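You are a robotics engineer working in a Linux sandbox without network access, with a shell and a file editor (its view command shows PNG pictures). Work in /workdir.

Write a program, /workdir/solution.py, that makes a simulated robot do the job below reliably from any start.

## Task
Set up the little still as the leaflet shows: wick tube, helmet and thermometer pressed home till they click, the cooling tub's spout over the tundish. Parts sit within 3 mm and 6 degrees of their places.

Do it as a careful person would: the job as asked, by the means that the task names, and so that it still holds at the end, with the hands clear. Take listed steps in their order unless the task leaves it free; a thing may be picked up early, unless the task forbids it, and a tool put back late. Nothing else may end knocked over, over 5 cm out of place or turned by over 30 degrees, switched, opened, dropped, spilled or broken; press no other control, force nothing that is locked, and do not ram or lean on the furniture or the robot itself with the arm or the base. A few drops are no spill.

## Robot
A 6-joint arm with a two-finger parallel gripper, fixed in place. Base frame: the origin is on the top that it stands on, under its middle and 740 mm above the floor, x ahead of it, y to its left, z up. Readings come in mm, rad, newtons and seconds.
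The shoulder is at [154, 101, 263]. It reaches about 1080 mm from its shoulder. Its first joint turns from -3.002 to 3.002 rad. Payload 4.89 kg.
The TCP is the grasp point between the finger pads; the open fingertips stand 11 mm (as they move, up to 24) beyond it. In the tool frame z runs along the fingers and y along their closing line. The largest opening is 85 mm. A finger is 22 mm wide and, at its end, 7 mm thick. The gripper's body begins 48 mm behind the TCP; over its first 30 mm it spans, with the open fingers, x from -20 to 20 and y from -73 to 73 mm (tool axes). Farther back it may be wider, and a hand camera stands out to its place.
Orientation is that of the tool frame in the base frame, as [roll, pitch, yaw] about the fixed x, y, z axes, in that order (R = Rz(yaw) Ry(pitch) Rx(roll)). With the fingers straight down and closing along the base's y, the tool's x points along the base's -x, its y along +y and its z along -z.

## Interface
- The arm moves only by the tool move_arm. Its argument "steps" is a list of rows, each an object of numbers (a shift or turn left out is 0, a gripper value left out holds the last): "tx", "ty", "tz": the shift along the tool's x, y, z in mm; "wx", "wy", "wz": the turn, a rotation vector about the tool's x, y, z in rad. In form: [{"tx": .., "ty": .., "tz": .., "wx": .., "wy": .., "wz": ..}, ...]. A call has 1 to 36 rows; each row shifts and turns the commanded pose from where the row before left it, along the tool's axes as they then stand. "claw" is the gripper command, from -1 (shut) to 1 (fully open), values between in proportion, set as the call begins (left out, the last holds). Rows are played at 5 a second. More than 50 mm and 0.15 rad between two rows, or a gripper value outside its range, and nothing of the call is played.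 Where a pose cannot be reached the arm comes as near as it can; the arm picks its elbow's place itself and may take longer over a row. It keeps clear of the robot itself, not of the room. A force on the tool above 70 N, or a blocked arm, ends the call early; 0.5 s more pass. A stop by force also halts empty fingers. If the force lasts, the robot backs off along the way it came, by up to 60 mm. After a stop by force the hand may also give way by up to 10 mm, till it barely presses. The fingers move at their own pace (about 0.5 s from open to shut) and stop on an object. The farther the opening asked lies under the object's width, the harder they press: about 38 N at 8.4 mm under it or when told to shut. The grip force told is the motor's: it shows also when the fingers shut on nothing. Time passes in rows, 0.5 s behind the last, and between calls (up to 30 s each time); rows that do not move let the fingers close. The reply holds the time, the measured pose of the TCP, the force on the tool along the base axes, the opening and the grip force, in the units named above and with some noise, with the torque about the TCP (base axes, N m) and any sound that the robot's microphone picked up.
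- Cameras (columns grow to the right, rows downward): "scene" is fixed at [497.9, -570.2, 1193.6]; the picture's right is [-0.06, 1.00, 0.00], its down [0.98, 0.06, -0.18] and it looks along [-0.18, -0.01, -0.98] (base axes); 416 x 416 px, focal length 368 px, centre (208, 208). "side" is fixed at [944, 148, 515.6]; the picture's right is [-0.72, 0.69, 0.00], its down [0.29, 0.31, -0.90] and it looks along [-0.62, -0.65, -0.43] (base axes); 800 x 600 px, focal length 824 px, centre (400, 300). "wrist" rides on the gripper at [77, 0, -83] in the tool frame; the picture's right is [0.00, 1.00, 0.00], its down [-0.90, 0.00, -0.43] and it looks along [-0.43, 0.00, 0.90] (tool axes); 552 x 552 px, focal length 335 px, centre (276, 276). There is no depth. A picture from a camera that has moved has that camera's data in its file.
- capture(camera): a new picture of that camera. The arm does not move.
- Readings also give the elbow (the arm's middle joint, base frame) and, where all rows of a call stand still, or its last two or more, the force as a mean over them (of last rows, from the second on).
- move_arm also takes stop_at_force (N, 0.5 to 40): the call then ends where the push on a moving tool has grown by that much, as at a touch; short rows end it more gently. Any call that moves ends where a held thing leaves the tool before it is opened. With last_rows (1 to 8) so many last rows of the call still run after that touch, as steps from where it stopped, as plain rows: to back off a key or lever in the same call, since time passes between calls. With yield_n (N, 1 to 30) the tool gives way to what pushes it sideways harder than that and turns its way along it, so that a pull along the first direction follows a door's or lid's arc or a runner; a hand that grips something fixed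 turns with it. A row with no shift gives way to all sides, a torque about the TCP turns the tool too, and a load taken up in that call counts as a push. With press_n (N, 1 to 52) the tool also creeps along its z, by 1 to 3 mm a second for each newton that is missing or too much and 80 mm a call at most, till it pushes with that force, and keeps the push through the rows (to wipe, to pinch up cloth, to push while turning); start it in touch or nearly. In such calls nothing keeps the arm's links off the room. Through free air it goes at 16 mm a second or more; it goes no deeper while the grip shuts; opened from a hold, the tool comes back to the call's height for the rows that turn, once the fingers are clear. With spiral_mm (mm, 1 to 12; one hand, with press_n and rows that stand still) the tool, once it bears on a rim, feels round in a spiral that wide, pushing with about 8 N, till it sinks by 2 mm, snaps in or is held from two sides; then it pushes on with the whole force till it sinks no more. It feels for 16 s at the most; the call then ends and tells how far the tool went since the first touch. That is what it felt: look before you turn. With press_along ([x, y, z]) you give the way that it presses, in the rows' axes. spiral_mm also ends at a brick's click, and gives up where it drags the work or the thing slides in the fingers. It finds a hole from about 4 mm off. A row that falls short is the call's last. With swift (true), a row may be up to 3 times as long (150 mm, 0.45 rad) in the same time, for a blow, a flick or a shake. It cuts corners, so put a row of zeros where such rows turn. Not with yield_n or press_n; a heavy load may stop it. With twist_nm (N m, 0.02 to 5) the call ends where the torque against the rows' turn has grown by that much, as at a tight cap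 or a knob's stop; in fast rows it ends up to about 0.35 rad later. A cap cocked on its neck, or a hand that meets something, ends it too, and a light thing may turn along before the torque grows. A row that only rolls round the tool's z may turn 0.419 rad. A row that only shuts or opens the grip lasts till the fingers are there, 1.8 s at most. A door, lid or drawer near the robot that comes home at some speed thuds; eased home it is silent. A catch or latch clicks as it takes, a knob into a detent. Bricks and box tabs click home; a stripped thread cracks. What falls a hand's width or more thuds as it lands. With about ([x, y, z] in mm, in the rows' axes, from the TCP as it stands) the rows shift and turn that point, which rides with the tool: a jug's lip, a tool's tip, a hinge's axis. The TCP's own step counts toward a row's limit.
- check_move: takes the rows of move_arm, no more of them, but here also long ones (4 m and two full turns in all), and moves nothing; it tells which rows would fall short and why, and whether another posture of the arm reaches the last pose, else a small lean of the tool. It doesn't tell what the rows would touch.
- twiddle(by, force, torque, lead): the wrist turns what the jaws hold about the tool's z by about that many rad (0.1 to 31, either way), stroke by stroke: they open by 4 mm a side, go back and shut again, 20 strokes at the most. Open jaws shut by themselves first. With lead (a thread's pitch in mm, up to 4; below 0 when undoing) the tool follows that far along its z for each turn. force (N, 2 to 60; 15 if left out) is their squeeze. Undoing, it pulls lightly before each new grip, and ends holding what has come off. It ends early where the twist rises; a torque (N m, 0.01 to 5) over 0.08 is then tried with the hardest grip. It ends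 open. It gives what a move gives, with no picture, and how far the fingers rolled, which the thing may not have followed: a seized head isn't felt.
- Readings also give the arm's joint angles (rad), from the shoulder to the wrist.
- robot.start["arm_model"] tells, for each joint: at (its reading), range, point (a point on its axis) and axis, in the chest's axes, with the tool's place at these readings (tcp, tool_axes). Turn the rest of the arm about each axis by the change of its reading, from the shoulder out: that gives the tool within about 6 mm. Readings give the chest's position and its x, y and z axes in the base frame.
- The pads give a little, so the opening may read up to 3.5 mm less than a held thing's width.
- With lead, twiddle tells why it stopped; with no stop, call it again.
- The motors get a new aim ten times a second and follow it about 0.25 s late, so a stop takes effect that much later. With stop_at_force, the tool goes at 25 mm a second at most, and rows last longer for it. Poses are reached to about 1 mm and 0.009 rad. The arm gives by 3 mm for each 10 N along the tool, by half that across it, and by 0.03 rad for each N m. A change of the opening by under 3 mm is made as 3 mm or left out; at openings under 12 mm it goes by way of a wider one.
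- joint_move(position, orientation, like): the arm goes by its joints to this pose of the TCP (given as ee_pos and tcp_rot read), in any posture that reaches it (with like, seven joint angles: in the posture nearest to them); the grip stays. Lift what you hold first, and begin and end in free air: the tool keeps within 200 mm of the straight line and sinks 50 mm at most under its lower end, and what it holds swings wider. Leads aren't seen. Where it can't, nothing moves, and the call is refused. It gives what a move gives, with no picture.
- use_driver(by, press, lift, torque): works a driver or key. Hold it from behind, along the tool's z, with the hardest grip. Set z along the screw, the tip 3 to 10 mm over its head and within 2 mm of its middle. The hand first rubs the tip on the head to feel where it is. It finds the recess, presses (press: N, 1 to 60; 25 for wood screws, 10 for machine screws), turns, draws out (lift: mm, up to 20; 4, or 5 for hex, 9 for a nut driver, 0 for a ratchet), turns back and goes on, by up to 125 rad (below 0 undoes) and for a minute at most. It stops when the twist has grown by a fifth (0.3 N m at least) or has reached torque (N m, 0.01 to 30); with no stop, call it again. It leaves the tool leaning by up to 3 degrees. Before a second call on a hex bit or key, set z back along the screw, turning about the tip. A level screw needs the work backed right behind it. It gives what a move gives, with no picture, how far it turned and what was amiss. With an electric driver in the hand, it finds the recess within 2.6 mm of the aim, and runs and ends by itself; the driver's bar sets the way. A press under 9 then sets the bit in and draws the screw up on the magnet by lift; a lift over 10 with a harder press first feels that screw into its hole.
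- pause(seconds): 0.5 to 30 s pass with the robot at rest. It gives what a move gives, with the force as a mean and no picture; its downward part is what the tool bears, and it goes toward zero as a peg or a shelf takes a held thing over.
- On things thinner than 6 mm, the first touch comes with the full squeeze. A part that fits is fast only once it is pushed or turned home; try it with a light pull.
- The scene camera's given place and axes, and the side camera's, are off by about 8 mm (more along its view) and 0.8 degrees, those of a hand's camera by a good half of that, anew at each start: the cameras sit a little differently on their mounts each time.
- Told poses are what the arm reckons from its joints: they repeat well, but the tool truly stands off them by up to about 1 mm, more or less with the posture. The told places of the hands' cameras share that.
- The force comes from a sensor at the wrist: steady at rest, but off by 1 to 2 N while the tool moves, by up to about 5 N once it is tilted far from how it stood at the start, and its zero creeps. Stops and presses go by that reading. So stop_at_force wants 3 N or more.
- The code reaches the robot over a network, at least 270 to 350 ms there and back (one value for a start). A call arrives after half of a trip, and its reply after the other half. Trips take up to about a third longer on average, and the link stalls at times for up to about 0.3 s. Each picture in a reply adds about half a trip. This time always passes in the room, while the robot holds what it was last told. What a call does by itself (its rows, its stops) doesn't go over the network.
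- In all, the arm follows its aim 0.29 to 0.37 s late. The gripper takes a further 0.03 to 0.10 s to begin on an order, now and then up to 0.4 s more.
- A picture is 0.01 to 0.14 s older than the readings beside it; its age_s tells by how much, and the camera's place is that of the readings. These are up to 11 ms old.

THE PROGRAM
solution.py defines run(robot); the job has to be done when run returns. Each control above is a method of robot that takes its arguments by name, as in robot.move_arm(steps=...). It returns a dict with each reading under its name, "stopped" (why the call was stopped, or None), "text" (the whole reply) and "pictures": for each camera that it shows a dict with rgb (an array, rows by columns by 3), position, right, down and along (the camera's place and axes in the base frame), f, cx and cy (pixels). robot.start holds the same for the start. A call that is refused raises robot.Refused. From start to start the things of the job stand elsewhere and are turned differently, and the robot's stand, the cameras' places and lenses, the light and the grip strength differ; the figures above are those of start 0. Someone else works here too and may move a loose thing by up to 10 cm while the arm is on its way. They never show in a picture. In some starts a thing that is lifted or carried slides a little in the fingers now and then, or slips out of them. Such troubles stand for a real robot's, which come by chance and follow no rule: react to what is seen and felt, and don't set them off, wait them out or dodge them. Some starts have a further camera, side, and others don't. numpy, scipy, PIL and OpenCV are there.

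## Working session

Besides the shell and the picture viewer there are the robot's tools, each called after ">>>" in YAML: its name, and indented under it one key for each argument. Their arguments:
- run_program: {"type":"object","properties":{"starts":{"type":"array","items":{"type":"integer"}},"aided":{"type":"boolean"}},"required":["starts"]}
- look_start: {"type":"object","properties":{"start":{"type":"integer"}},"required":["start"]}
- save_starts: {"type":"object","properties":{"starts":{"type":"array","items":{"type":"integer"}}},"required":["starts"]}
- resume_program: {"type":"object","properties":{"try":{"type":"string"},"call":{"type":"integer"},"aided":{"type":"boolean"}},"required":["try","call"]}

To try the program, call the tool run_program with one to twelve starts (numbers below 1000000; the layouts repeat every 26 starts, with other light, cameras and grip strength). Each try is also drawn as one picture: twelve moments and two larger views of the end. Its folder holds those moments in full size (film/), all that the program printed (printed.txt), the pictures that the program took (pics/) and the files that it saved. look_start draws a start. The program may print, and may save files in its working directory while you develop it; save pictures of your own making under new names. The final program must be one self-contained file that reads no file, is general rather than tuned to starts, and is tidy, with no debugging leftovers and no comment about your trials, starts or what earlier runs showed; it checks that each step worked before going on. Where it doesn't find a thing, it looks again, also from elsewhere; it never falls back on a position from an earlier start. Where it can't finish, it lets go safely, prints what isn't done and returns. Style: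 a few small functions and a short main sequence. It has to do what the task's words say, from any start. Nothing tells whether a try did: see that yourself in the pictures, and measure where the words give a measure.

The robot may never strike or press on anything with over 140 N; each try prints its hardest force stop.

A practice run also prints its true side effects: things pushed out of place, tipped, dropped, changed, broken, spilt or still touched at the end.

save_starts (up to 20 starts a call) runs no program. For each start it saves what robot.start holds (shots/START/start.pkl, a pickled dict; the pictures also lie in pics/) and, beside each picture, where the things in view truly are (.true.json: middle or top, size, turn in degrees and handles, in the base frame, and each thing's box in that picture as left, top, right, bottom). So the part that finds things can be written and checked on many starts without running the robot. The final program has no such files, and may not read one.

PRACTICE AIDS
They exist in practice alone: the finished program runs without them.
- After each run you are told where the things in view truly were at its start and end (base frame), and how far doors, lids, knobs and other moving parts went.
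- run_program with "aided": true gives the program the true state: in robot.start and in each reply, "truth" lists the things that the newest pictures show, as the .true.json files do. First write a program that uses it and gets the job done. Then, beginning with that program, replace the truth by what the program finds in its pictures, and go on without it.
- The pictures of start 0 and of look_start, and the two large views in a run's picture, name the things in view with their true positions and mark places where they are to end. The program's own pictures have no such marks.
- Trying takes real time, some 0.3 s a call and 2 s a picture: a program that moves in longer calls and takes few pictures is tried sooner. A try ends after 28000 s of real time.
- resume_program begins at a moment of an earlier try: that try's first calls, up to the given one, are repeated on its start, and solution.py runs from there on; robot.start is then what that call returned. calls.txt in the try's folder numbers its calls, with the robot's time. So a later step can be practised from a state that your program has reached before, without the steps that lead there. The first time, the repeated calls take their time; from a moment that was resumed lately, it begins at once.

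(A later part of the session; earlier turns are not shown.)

View /workdir/view/g1.png

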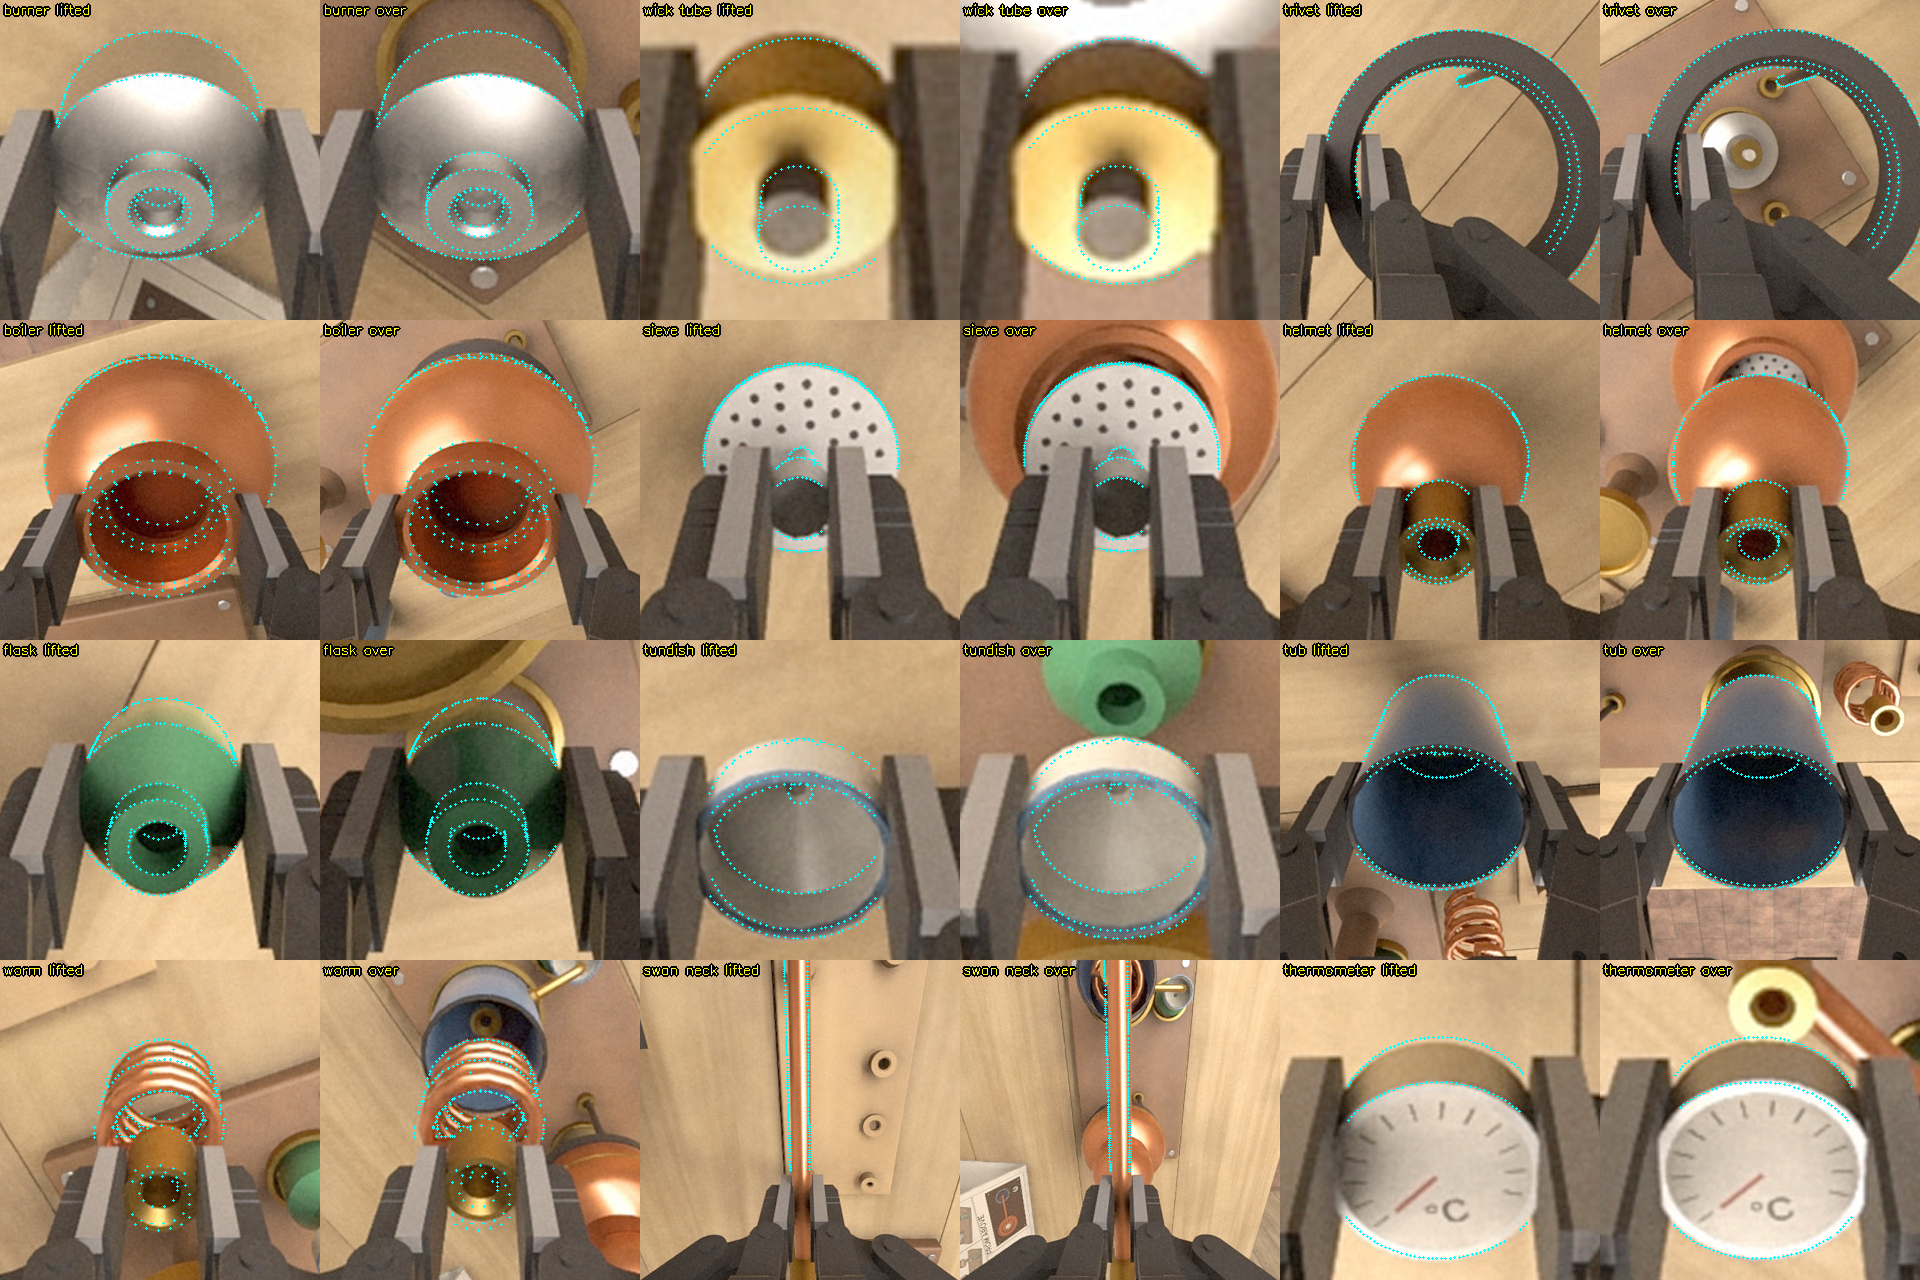

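```bash
cd /workdir; ls -la . src dev | head -100; wc -l src/*.py
```

```text
.:
total 104
drwxr-xr-x 12 agent agent  4096 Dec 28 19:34 .
drwxr-xr-x 22 root  root   4096 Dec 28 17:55 ..
drwxr-xr-x  2 agent agent  4096 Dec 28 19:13 __pycache__
drwxr-xr-x  2 agent agent  4096 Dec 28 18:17 data
drwxr-xr-x  2 agent agent  4096 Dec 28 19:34 dev
drwxr-xr-x  2 agent agent  4096 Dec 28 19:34 logs
drwxr-xr-x  2 agent agent  4096 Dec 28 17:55 pics
drwxr-xr-x 30 agent agent  4096 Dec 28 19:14 runs
drwxr-xr-x 42 agent agent  4096 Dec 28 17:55 shots
-rw-r--r--  1 agent agent 46216 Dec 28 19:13 solution.py
drwxr-xr-x  2 agent agent  4096 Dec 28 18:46 src
drwxr-xr-x  3 agent agent  4096 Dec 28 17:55 start0
drwxr-xr-x  2 agent agent  4096 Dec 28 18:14 view

dev:
total 12804
drwxr-xr-x  2 agent agent     4096 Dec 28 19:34 .
drwxr-xr-x 12 agent agent     4096 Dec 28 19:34 ..
-rw-r--r--  1 agent agent      736 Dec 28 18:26 b12.pkl
-rw-r--r--  1 agent agent     1305 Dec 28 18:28 b12b.pkl
-rw-r--r--  1 agent agent      875 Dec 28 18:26 b2.py
-rw-r--r--  1 agent agent     1027 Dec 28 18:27 b3.py
-rw-r--r--  1 agent agent      947 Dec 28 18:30 b4.py
-rw-r--r--  1 agent agent      948 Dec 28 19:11 b5.py
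-rw-r--r--  1 agent agent     1414 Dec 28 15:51 base0.py
-rw-r--r--  1 agent agent     5873 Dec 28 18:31 board.pkl
-rwxr-xr-x  1 agent agent      261 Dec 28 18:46 build.sh
-rw-r--r--  1 agent agent     4502 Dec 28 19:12 bundle.py
-rw-r--r--  1 agent agent     4658 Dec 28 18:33 cal.pkl
-rw-r--r--  1 agent agent     2919 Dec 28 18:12 collect.py
-rw-r--r--  1 agent agent     5782 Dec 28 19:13 exp1.py
-rw-r--r--  1 agent agent     1474 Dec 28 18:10 geo1.py
-rw-r--r--  1 agent agent 12973065 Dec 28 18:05 geo12.pkl
-rw-r--r--  1 agent agent     1386 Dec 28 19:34 h1.py
-rw-r--r--  1 agent agent     1455 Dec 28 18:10 lib.py
-rw-r--r--  1 agent agent      805 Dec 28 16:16 m.py
-rw-r--r--  1 agent agent      755 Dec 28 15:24 mont.py
-rw-r--r--  1 agent agent     1304 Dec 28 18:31 p1.py
-rw-r--r--  1 agent agent     1878 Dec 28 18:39 plan1.py
-rw-r--r--  1 agent agent      518 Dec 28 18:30 r1.py
-rw-r--r--  1 agent agent      778 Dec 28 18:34 r2.py
-rw-r--r--  1 agent agent      706 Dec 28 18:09 rect.py
-rw-r--r--  1 agent agent      549 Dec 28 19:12 s1.py
-rw-r--r--  1 agent agent      873 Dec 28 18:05 show1.py
-rw-r--r--  1 agent agent      815 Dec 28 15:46 tab.py
-rw-r--r--  1 agent agent     1805 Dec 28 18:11 tri.py

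src:
total 60
drwxr-xr-x  2 agent agent 4096 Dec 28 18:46 .
drwxr-xr-x 12 agent agent 4096 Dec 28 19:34 ..
-rw-r--r--  1 agent agent 2181 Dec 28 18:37 a_head.py
-rw-r--r--  1 agent agent 6428 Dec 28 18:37 b_model.py
-rw-r--r--  1 agent agent 7572 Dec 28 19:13 c_parts.py
-rw-r--r--  1 agent agent 7849 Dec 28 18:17 d_view.py
-rw-r--r--  1 agent agent 5161 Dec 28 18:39 f_arm.py
-rw-r--r--  1 agent agent 6784 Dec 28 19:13 g_plan.py
-rw-r--r--  1 agent agent 4459 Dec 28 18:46 h_move.py
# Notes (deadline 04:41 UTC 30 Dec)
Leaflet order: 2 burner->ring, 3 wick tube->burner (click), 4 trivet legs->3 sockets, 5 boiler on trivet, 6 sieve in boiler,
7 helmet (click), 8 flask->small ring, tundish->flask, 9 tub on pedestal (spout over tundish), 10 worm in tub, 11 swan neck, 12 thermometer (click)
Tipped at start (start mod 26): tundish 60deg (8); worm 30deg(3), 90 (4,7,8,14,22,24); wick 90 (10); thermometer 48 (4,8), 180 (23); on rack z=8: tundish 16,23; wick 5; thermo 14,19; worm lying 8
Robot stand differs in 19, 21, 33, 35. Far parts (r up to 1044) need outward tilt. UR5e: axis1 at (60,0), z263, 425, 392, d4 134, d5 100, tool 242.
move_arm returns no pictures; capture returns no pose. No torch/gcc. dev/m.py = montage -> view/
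claw is a call argument. Commanded pose persists between calls (after force stop it lies where the tool got). Fingertip beyond TCP: w85:11, 70:16.3, 50:21, 30:23.9, 0:23.9. Table z=0.
Files >40MB get lost on restarts; run pics may vanish too. Truth 'centre' is bbox centre (tub body = centre+17*(-sin yaw,cos yaw); spout along local -y).
Grip widths: burner 44, boiler neck 56, sieve knob 11.7, helmet collar 20, flask 36, tundish 30, worm collar 20.5, thermo 27.5, trivet ring radial 12.8, pipe 8.8
   89 src/a_head.py
  122 src/b_model.py
  157 src/c_parts.py
  165 src/d_view.py
  106 src/f_arm.py
  156 src/g_plan.py
  100 src/h_move.py
  895 total
```

```bash
cd /workdir; cat src/a_head.py src/b_model.py src/c_parts.py
```

```text
"""Sets up the little still in the leaflet's order.

Every part has a surface model. The wrist camera, calibrated on the base board, fits these
models to edges and colours; grasps and paths are chosen clear of everything that was found.
Lengths are in mm, angles in rad, and poses are 4 x 4 matrices in the robot's base frame.
"""
import itertools
from dataclasses import dataclass
from functools import lru_cache

import cv2
import numpy as np
from scipy import ndimage
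from scipy.spatial import ConvexHull
from scipy.spatial.transform import Rotation

UP = np.array([0.0, 0.0, 1.0])


class Trouble(Exception):
    """A step did not work out."""


# ---------------------------------------------------------------- poses

def frame(at=(0, 0, 0), turn=(0, 0, 0)):
    """The pose at a point, turned by a rotation vector."""
    pose = np.eye(4)
    pose[:3, :3] = cv2.Rodrigues(np.array(turn, float))[0]
    pose[:3, 3] = at
    return pose


def spin(angle):
    return frame(turn=(0, 0, angle))


def pitch(angle):
    return frame(turn=(0, angle, 0))


def raised(pose, height):
    return frame((0, 0, height)) @ pose


def backed(tool, distance):
    return tool @ frame((0, 0, -distance))


def apply(pose, points):
    return np.asarray(points) @ pose[:3, :3].T + pose[:3, 3]


def inverse(pose):
    return np.linalg.inv(pose)


def unit(vectors):
    return vectors / (np.linalg.norm(vectors, axis=-1, keepdims=True) + 1e-12)


def turn_between(a, b):
    """The rotation vector from pose a to pose b, in a's axes."""
    return cv2.Rodrigues(a[:3, :3].T @ b[:3, :3])[0].ravel()


def apart(a, b):
    """The distance and the angle between two poses."""
    return np.linalg.norm(a[:3, 3] - b[:3, 3]), np.linalg.norm(turn_between(a, b))


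def tilt_of(pose):
    return np.arccos(np.clip(pose[2, 2], -1, 1))


def heading(vector):
    return np.arctan2(vector[1], vector[0])


def wrap(angle, period=2 * np.pi):
    return (angle + period / 2) % period - period / 2


def spread(weights, count):
    """Indices of `count` samples, evenly spread by weight."""
    total = np.cumsum(weights)
    return np.searchsorted(total, (np.arange(count) + 0.5) / count * total[-1])


# ---------------------------------------------------------------- surface models

WOOD, BROWN, COPPER, BRASS, PALE, GREEN, BLUE, DARK = range(8)


def resample(path, step):
    """Points along a polyline, its corners kept, and the leg that each gap belongs to."""
    path = np.array(path, float)
    counts = np.ceil(np.linalg.norm(np.diff(path, axis=0), axis=1) / step).astype(int)
    points = [np.linspace(a, b, n, endpoint=False) for a, b, n in zip(path, path[1:], counts)]
    return np.vstack(points + [path[-1:]]), np.repeat(np.arange(len(counts)), counts)


def lathe(profile, paint, at=(0, 0, 0), step=0.8):
    """A (radius, height) profile turned round z; `paint` is one colour, or one for each leg."""
    points, legs = resample(profile, step)
    angle = np.linspace(0, 2 * np.pi, max(24, int(2 * np.pi * points[:, 0].max() / step)) + 1)
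    radius, height = points[:, :1], points[:, 1:]
    grid = np.dstack([radius * np.cos(angle), radius * np.sin(angle), height + 0 * angle])
    return grid + at, np.broadcast_to(paint, len(profile) - 1)[legs]


def tube(path, radius, paint, across=(0, 1, 0)):
    """A round tube along a path that never runs in the direction `across`."""
    points, _ = resample(path, 0.8)
    along = unit(np.gradient(points, axis=0))
    u = unit(np.cross(along, across))
    angle = np.linspace(0, 2 * np.pi, 25)[:, None]
    ring = u[:, None] * np.cos(angle) + np.cross(along, u)[:, None] * np.sin(angle)
    return points[:, None] + radius * ring, np.full(len(points) - 1, paint)


def slab(length, width, height, paint, pose=np.eye(4), bevel=0.1, step=2.0):
    """A box that stands on the xy plane of `pose`."""
    half = np.array([length, width]) / 2
    outline, _ = resample(np.array([(1, 1), (-1, 1), (-1, -1), (1, -1), (1, 1)]) * half, step)
    middle = half.min() - 0.1
    rows, _ = resample([(middle, 0), (0, 0), (0, height - bevel), (bevel, height), (middle, height)], step)
    grid = np.array([np.c_[outline * (1 - inset / half), np.full(len(outline), z)] for inset, z in rows])
    return apply(pose, grid), np.full(len(rows) - 1, paint)


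def facets(grid, paint):
    """The faces of a closed grid, and its edges with the normals on either side."""
    cross = np.cross(grid[:-1, 1:] - grid[1:, :-1], grid[1:, 1:] - grid[:-1, :-1])
    normal = unit(cross)
    paint = np.broadcast_to(paint[:, None], normal.shape[:2])
    centre = (grid[:-1, 1:] + grid[1:, :-1] + grid[1:, 1:] + grid[:-1, :-1]) / 4
    faces = np.dstack([centre, normal, np.linalg.norm(cross, axis=2) / 2, paint])
    rings = np.dstack([grid[1:-1, :-1], grid[1:-1, 1:], normal[:-1], normal[1:], paint[:-1] != paint[1:]])
    ribs = np.dstack([grid[:-1, :-1], grid[1:, :-1], normal, np.roll(normal, 1, axis=1), 0 * paint])
    return faces.reshape(-1, 8), np.vstack([rings.reshape(-1, 13), ribs.reshape(-1, 13)])


class Shape:
    """A rigid surface: tells its distance, its outline and colours as seen from a point, and what it hides."""

    def __init__(self, *pieces):
        faces, edges = (np.vstack(group) for group in zip(*(facets(*piece) for piece in pieces)))
        self.read_faces(faces)
        self.read_edges(edges)

    def read_faces(self, faces):
        points = faces[:, :3]
        self.middle = (points.min(0) + points.max(0)) / 2
        self.reach = np.linalg.norm(points - self.middle, axis=1).max()
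        self.weight = np.average(points, axis=0, weights=faces[:, 6])
        self.hull = points[ConvexHull(points).vertices]
        self.cloud = points[np.unique((points // (2 + self.reach / 30)) @ (1e6, 1e3, 1), return_index=True)[1]]
        shuffled = faces[np.random.default_rng(0).permutation(len(faces))]
        self.faces = shuffled[spread(shuffled[:, 6], 400)]
        self.grain = max(1.0, self.reach / 75)
        self.low = points.min(0) - 8 * self.grain
        cells = np.rint((points - self.low) / self.grain).astype(int)
        self.solid = np.zeros(cells.max(0) + 9, bool)
        self.solid[tuple(cells.T)] = True
        self.field = ndimage.distance_transform_edt(~self.solid, self.grain).astype(np.float32)

    def read_edges(self, edges):
        bend = np.sum(edges[:, 6:9] * edges[:, 9:12], axis=1)
        keep = (bend < 1 - 1e-6) | (edges[:, 12] > 0)
        edges, bend = edges[keep], bend[keep]
        self.at = (edges[:, :3] + edges[:, 3:6]) / 2
        self.run = edges[:, 3:6] - edges[:, :3]
        self.sides = np.stack([edges[:, 6:9], edges[:, 9:12]])
        self.planes = np.sum(self.sides * self.at, axis=2)
        self.crease = (bend < 0.85) | (edges[:, 12] > 0)

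    def distance(self, points):
        """How far points lie from the surface. This and the next methods work in the shape's own frame."""
        cells = (points - self.low) / self.grain
        inside = np.clip(cells, 0, np.subtract(self.solid.shape, 1))
        beyond = np.linalg.norm(cells - inside, axis=1) * self.grain
        return np.hypot(ndimage.map_coordinates(self.field, inside.T, order=1), beyond)

    def hides(self, points, eye):
        """Which points lie behind the surface."""
        rays = unit(eye - points)
        nearest = np.sum((self.middle - points) * rays, axis=1)
        steps = nearest[:, None] + np.arange(-self.reach, self.reach, 0.7 * self.grain)
        cells = ((points[:, None] - self.low + rays[:, None] * steps[..., None]) / self.grain + 0.5).astype(int)
        flat = np.ravel_multi_index(cells.transpose(2, 0, 1), self.solid.shape, mode="clip")
        return (self.solid.ravel()[flat] & (steps > 0.5)).any(axis=1)

    def outline(self, eye, count):
        """Points and directions along the rims and limbs that show."""
        front = self.sides @ eye > self.planes
        drawn = np.flatnonzero((front[0] != front[1]) | (self.crease & front[0]))
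        drawn = drawn[spread(np.linalg.norm(self.run[drawn], axis=1), count)]
        lifted = self.at[drawn] + 1.5 * self.grain * unit(self.sides[0, drawn] + self.sides[1, drawn])
        drawn = drawn[~self.hides(lifted, eye)]
        return self.at[drawn], unit(self.run[drawn])

    def patches(self, eye, count):
        """Points and paints on the faces that show."""
        faces = self.faces[:count]
        facing = np.sum(faces[:, 3:6] * unit(eye - faces[:, :3]), axis=1)
        faces = faces[facing > 0.3]
        faces = faces[~self.hides(faces[:, :3] + 1.5 * self.grain * faces[:, 3:6], eye)]
        return faces[:, :3], faces[:, 7].astype(int)


# ---------------------------------------------------------------- the still's parts

ROUND = 24
BURNER_RING, PEDESTAL, FLASK_RING = (-72.5, 12.8, 0), (87.5, 12.8, 0), (87.5, -47.2, 0)


def ring(inner, outer, low, high, paint, at=(0, 0, 0), chamfer=1.0):
    profile = [(outer, low), (outer, high), (inner + chamfer, high), (inner, high - chamfer), (inner, low)]
    return lathe(profile, paint, at)


def threefold(radius):
    return [(radius * np.cos(a), radius * np.sin(a), 0) for a in np.radians((90, 210, 330))]


def board_shape():
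    screws = [lathe([(4.1, 16), (4.1, 17.7), (0, 17.7)], PALE, (x, y, 0)) for x in (-125.6, 125.6) for y in (-65.5, 65.5)]
    sockets = [ring(3.8, 7.9, 16, 25, BRASS, np.add(at, BURNER_RING)) for at in threefold(46)]
    pedestal = lathe([(20.8, 16), (12.7, 28), (12.7, 88.4), (33.6, 88.4), (33.6, 99), (31.1, 99), (29.6, 97.5),
                      (29.6, 92.3), (0, 92.3)], [BROWN] * 2 + [BRASS] * 6, PEDESTAL)
    return Shape(slab(274.5, 153.6, 16.2, BROWN, bevel=1.2), pedestal, *screws, *sockets,
                 ring(23.1, 27, 16, 22, BRASS, BURNER_RING), ring(19.4, 23.1, 16, 22, BRASS, FLASK_RING))


def rack_shape():
    sockets = [ring(outer - 4.5, outer, 8, top, WOOD, (x, -59.8, 0))
               for x, outer, top in ((-4, 7.2, 19), (51, 8.9, 13), (101, 8.4, 19), (169, 8.2, 18.5))]
    return Shape(slab(219, 105, 8, WOOD, frame((86, -32, 0)), 0.5, 1.5), *sockets,
                 ring(5, 9.7, 8, 58, WOOD), ring(5, 9.7, 8, 27.5, WOOD, (160, 0, 0)))


def leaflet_shape():
    sheet = frame((0, -96.5, 0), (1.135, 0, 0)) @ frame((0, 146, -2))
    return Shape(slab(420, 292, 2, PALE, sheet, step=3), slab(420, 193, 2, PALE, step=3))


def stand_shape():
    """The robot's own plate, foot and mast."""
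    return Shape(slab(290, 456, 100, DARK, frame((12, 0, 0)), step=5),
                 lathe([(85, 100), (85, 340), (0, 340)], DARK, (60, 0, 0), step=5),
                 lathe([(45, 100), (45, 800), (0, 800)], DARK, (-85, -180, 0), step=5))


def wall_shape():
    return Shape(slab(2000, 20, 700, PALE, step=12))


def burner_shape():
    return Shape(lathe([(0, 0), (21, 0), (22, 1), (22, 20), (9.5, 26), (9.5, 31), (5.5, 31), (4.3, 29.8),
                        (4.3, 24), (0, 24)], PALE))


def wick_shape():
    return Shape(lathe([(0, 0), (3, 0), (4, 1), (4, 4.7), (8, 4.7), (8, 14.5), (2.9, 14.5), (2.9, 19.3), (0, 19.3)],
                       [BRASS] * 6 + [PALE] * 2, step=0.5))


def trivet_shape():
    legs = [lathe([(0, 0), (2, 0), (3, 1), (3, 62)], DARK, at) for at in threefold(46)]
    return Shape(lathe([(37, 62), (50, 62), (50, 70), (39, 70), (37, 68), (37, 62)], DARK), *legs)


def boiler_shape():
    return Shape(lathe([(0, 0), (34, 0), (36, 2), (36, 6), (45.5, 6), (49, 16), (49, 24.4), (49.6, 25), (49, 25.6),
                        (48.5, 36), (42, 48), (28, 57), (28, 72), (24.5, 72), (23, 70.5), (23, 54), (20, 54),
                        (20, 40), (0, 20)], COPPER))


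def sieve_shape():
    return Shape(lathe([(0, 0), (22, 0), (22, 2), (3, 2), (3, 19), (6, 19), (6, 31), (0, 31)], PALE))


def helmet_shape():
    return Shape(lathe([(0, 0), (21, 0), (22.4, 1.5), (22.4, 8), (25, 8), (28.8, 16), (29.5, 24), (27.5, 34),
                        (21, 44.5), (10, 52), (10, 70), (8.4, 70), (5, 66.6), (5, 52), (0, 52)],
                       [COPPER] * 9 + [BRASS] * 5))


def flask_shape():
    return Shape(lathe([(0, 0), (17.8, 0), (18, 1.5), (18, 26), (9, 36), (9, 44), (5, 44), (5, 30), (0, 30)], GREEN))


def tundish_shape():
    return Shape(lathe([(0, 0), (2.7, 0), (3.7, 1.5), (3.7, 12.5), (15, 21.5), (15, 31), (13.4, 31), (13.4, 22.5),
                        (2, 13.5), (0, 13.5)], PALE, step=0.6))


def tub_shape():
    body = lathe([(0, 0), (28, 0), (29, 1), (29, 68), (27, 68), (27, 3), (0, 3)], [BLUE] * 3 + [PALE] + [BLUE] * 2)
    spout = tube([(29, 0, 16), (55, 0, 15), (58.5, 0, 13.5), (60, 0, 10), (60, 0, 5.5)], 3.2, BRASS)
    return Shape(body, spout, ring(3.6, 8, 3, 11, BRASS, chamfer=2))


def worm_shape():
    turns = np.linspace(0, 4, 65)
    helix = np.c_[18 * np.cos(2 * np.pi * turns), 18 * np.sin(2 * np.pi * turns), 12 + 10.2 * turns]
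    collar = lathe([(0, 64), (10.2, 64), (10.2, 84), (8.2, 84), (5, 81), (5, 66), (0, 66)], BRASS)
    return Shape(collar, tube(helix, 3, COPPER, UP), lathe([(0, 0), (2, 0), (3, 1), (3, 12), (0, 13)], COPPER),
                 tube([helix[-1], (0, 0, 58), (0, 0, 64)], 3, COPPER))


def pipe_shape():
    head = lathe([(0, 31.5), (3.5, 31.5), (4.5, 32.5), (4.5, 63), (7.5, 63), (7.5, 89), (4, 89), (2.4, 87.5),
                  (2.4, 78), (0, 78)], [COPPER] * 3 + [BRASS] * 6)
    bend = [(6, 0, 69.5), (66.5, 0, 73), (151, 0, 54), (157.5, 0, 50), (160, 0, 42), (160, 0, 0)]
    return Shape(head, tube(bend, 4.4, COPPER))


def thermometer_shape():
    return Shape(lathe([(0, 0), (1.4, 0), (2, 0.8), (2, 11), (14, 13), (14, 24), (0, 24)], PALE, step=0.6))


@dataclass(eq=False)
class Thing:
    """Something on the table; for a part, also how it is held and where it belongs."""
    name: str
    shape: Shape
    grips: list = ()            # (pose whose y is the closing line, width)
    fold: int = ROUND           # in how many turns about its axis it looks the same
    base: "Thing" = None        # what it is put on
    seat: tuple = (0, 0, 0)     # where its foot belongs, in the base's frame
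    entry: float = 0.0          # how deep it sinks into its seat
    facing: float = None        # its turn on the board, where that matters
    clicks: bool = False
    pose: np.ndarray = None

    @property
    def middle(self):
        return apply(self.pose, self.shape.middle)


def waist(height, width, turns=(0,)):
    """Grips across a part's axis."""
    return [(frame((0, 0, height), (0, 0, turn)), width) for turn in turns]


def still_parts(board):
    """The parts in the leaflet's order."""
    circle = np.radians(np.arange(0, 360, 15))
    on_ring = [(spin(turn) @ frame((0, 42.8, 66)) @ spin(flip), 14.5) for turn in circle[:8] for flip in (0, np.pi)]
    on_bend = [(frame((x, 0, z), (0, 0, flip)) @ frame(turn=(roll, 0, 0)), 8.8)
               for x, z in ((66, 72.5), (45, 71.7)) for flip in (0, np.pi) for roll in circle[::6]]
    burner = Thing("burner", burner_shape(), waist(14, 44), ROUND, board, np.add(BURNER_RING, (0, 0, 16)), 6)
    wick = Thing("wick tube", wick_shape(), waist(9.8, 16), ROUND, burner, (0, 0, 26), 5, clicks=True)
    trivet = Thing("trivet", trivet_shape(), on_ring, 3, board, np.add(BURNER_RING, (0, 0, 16)), 9, facing=0.0)
    boiler = Thing("boiler", boiler_shape(), waist(66, 56), ROUND, trivet, (0, 0, 64), 6)
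    sieve = Thing("sieve", sieve_shape(), waist(26, 12), ROUND, boiler, (0, 0, 54), 18)
    helmet = Thing("helmet", helmet_shape(), waist(62, 20) + waist(24, 59), ROUND, boiler, (0, 0, 62), 23, clicks=True)
    flask = Thing("flask", flask_shape(), waist(19, 36), ROUND, board, np.add(FLASK_RING, (0, 0, 16)), 6)
    tundish = Thing("tundish", tundish_shape(), waist(26, 30), ROUND, flask, (0, 0, 30), 14)
    tub = Thing("tub", tub_shape(), waist(54, 58, circle), 1, board, np.add(PEDESTAL, (0, 0, 92.5)), 7, facing=-np.pi / 2)
    worm = Thing("worm", worm_shape(), waist(75, 20.4), ROUND, tub, (0, 0, 3), 65)
    pipe = Thing("swan neck", pipe_shape(), on_bend, 1, helmet, (0, 0, 20.5), 18, facing=0.0)
    thermometer = Thing("thermometer", thermometer_shape(), waist(19, 28), ROUND, pipe, (0, 0, 78), 11, clicks=True)
    return [burner, wick, trivet, boiler, sieve, helmet, flask, tundish, tub, worm, pipe, thermometer]
```

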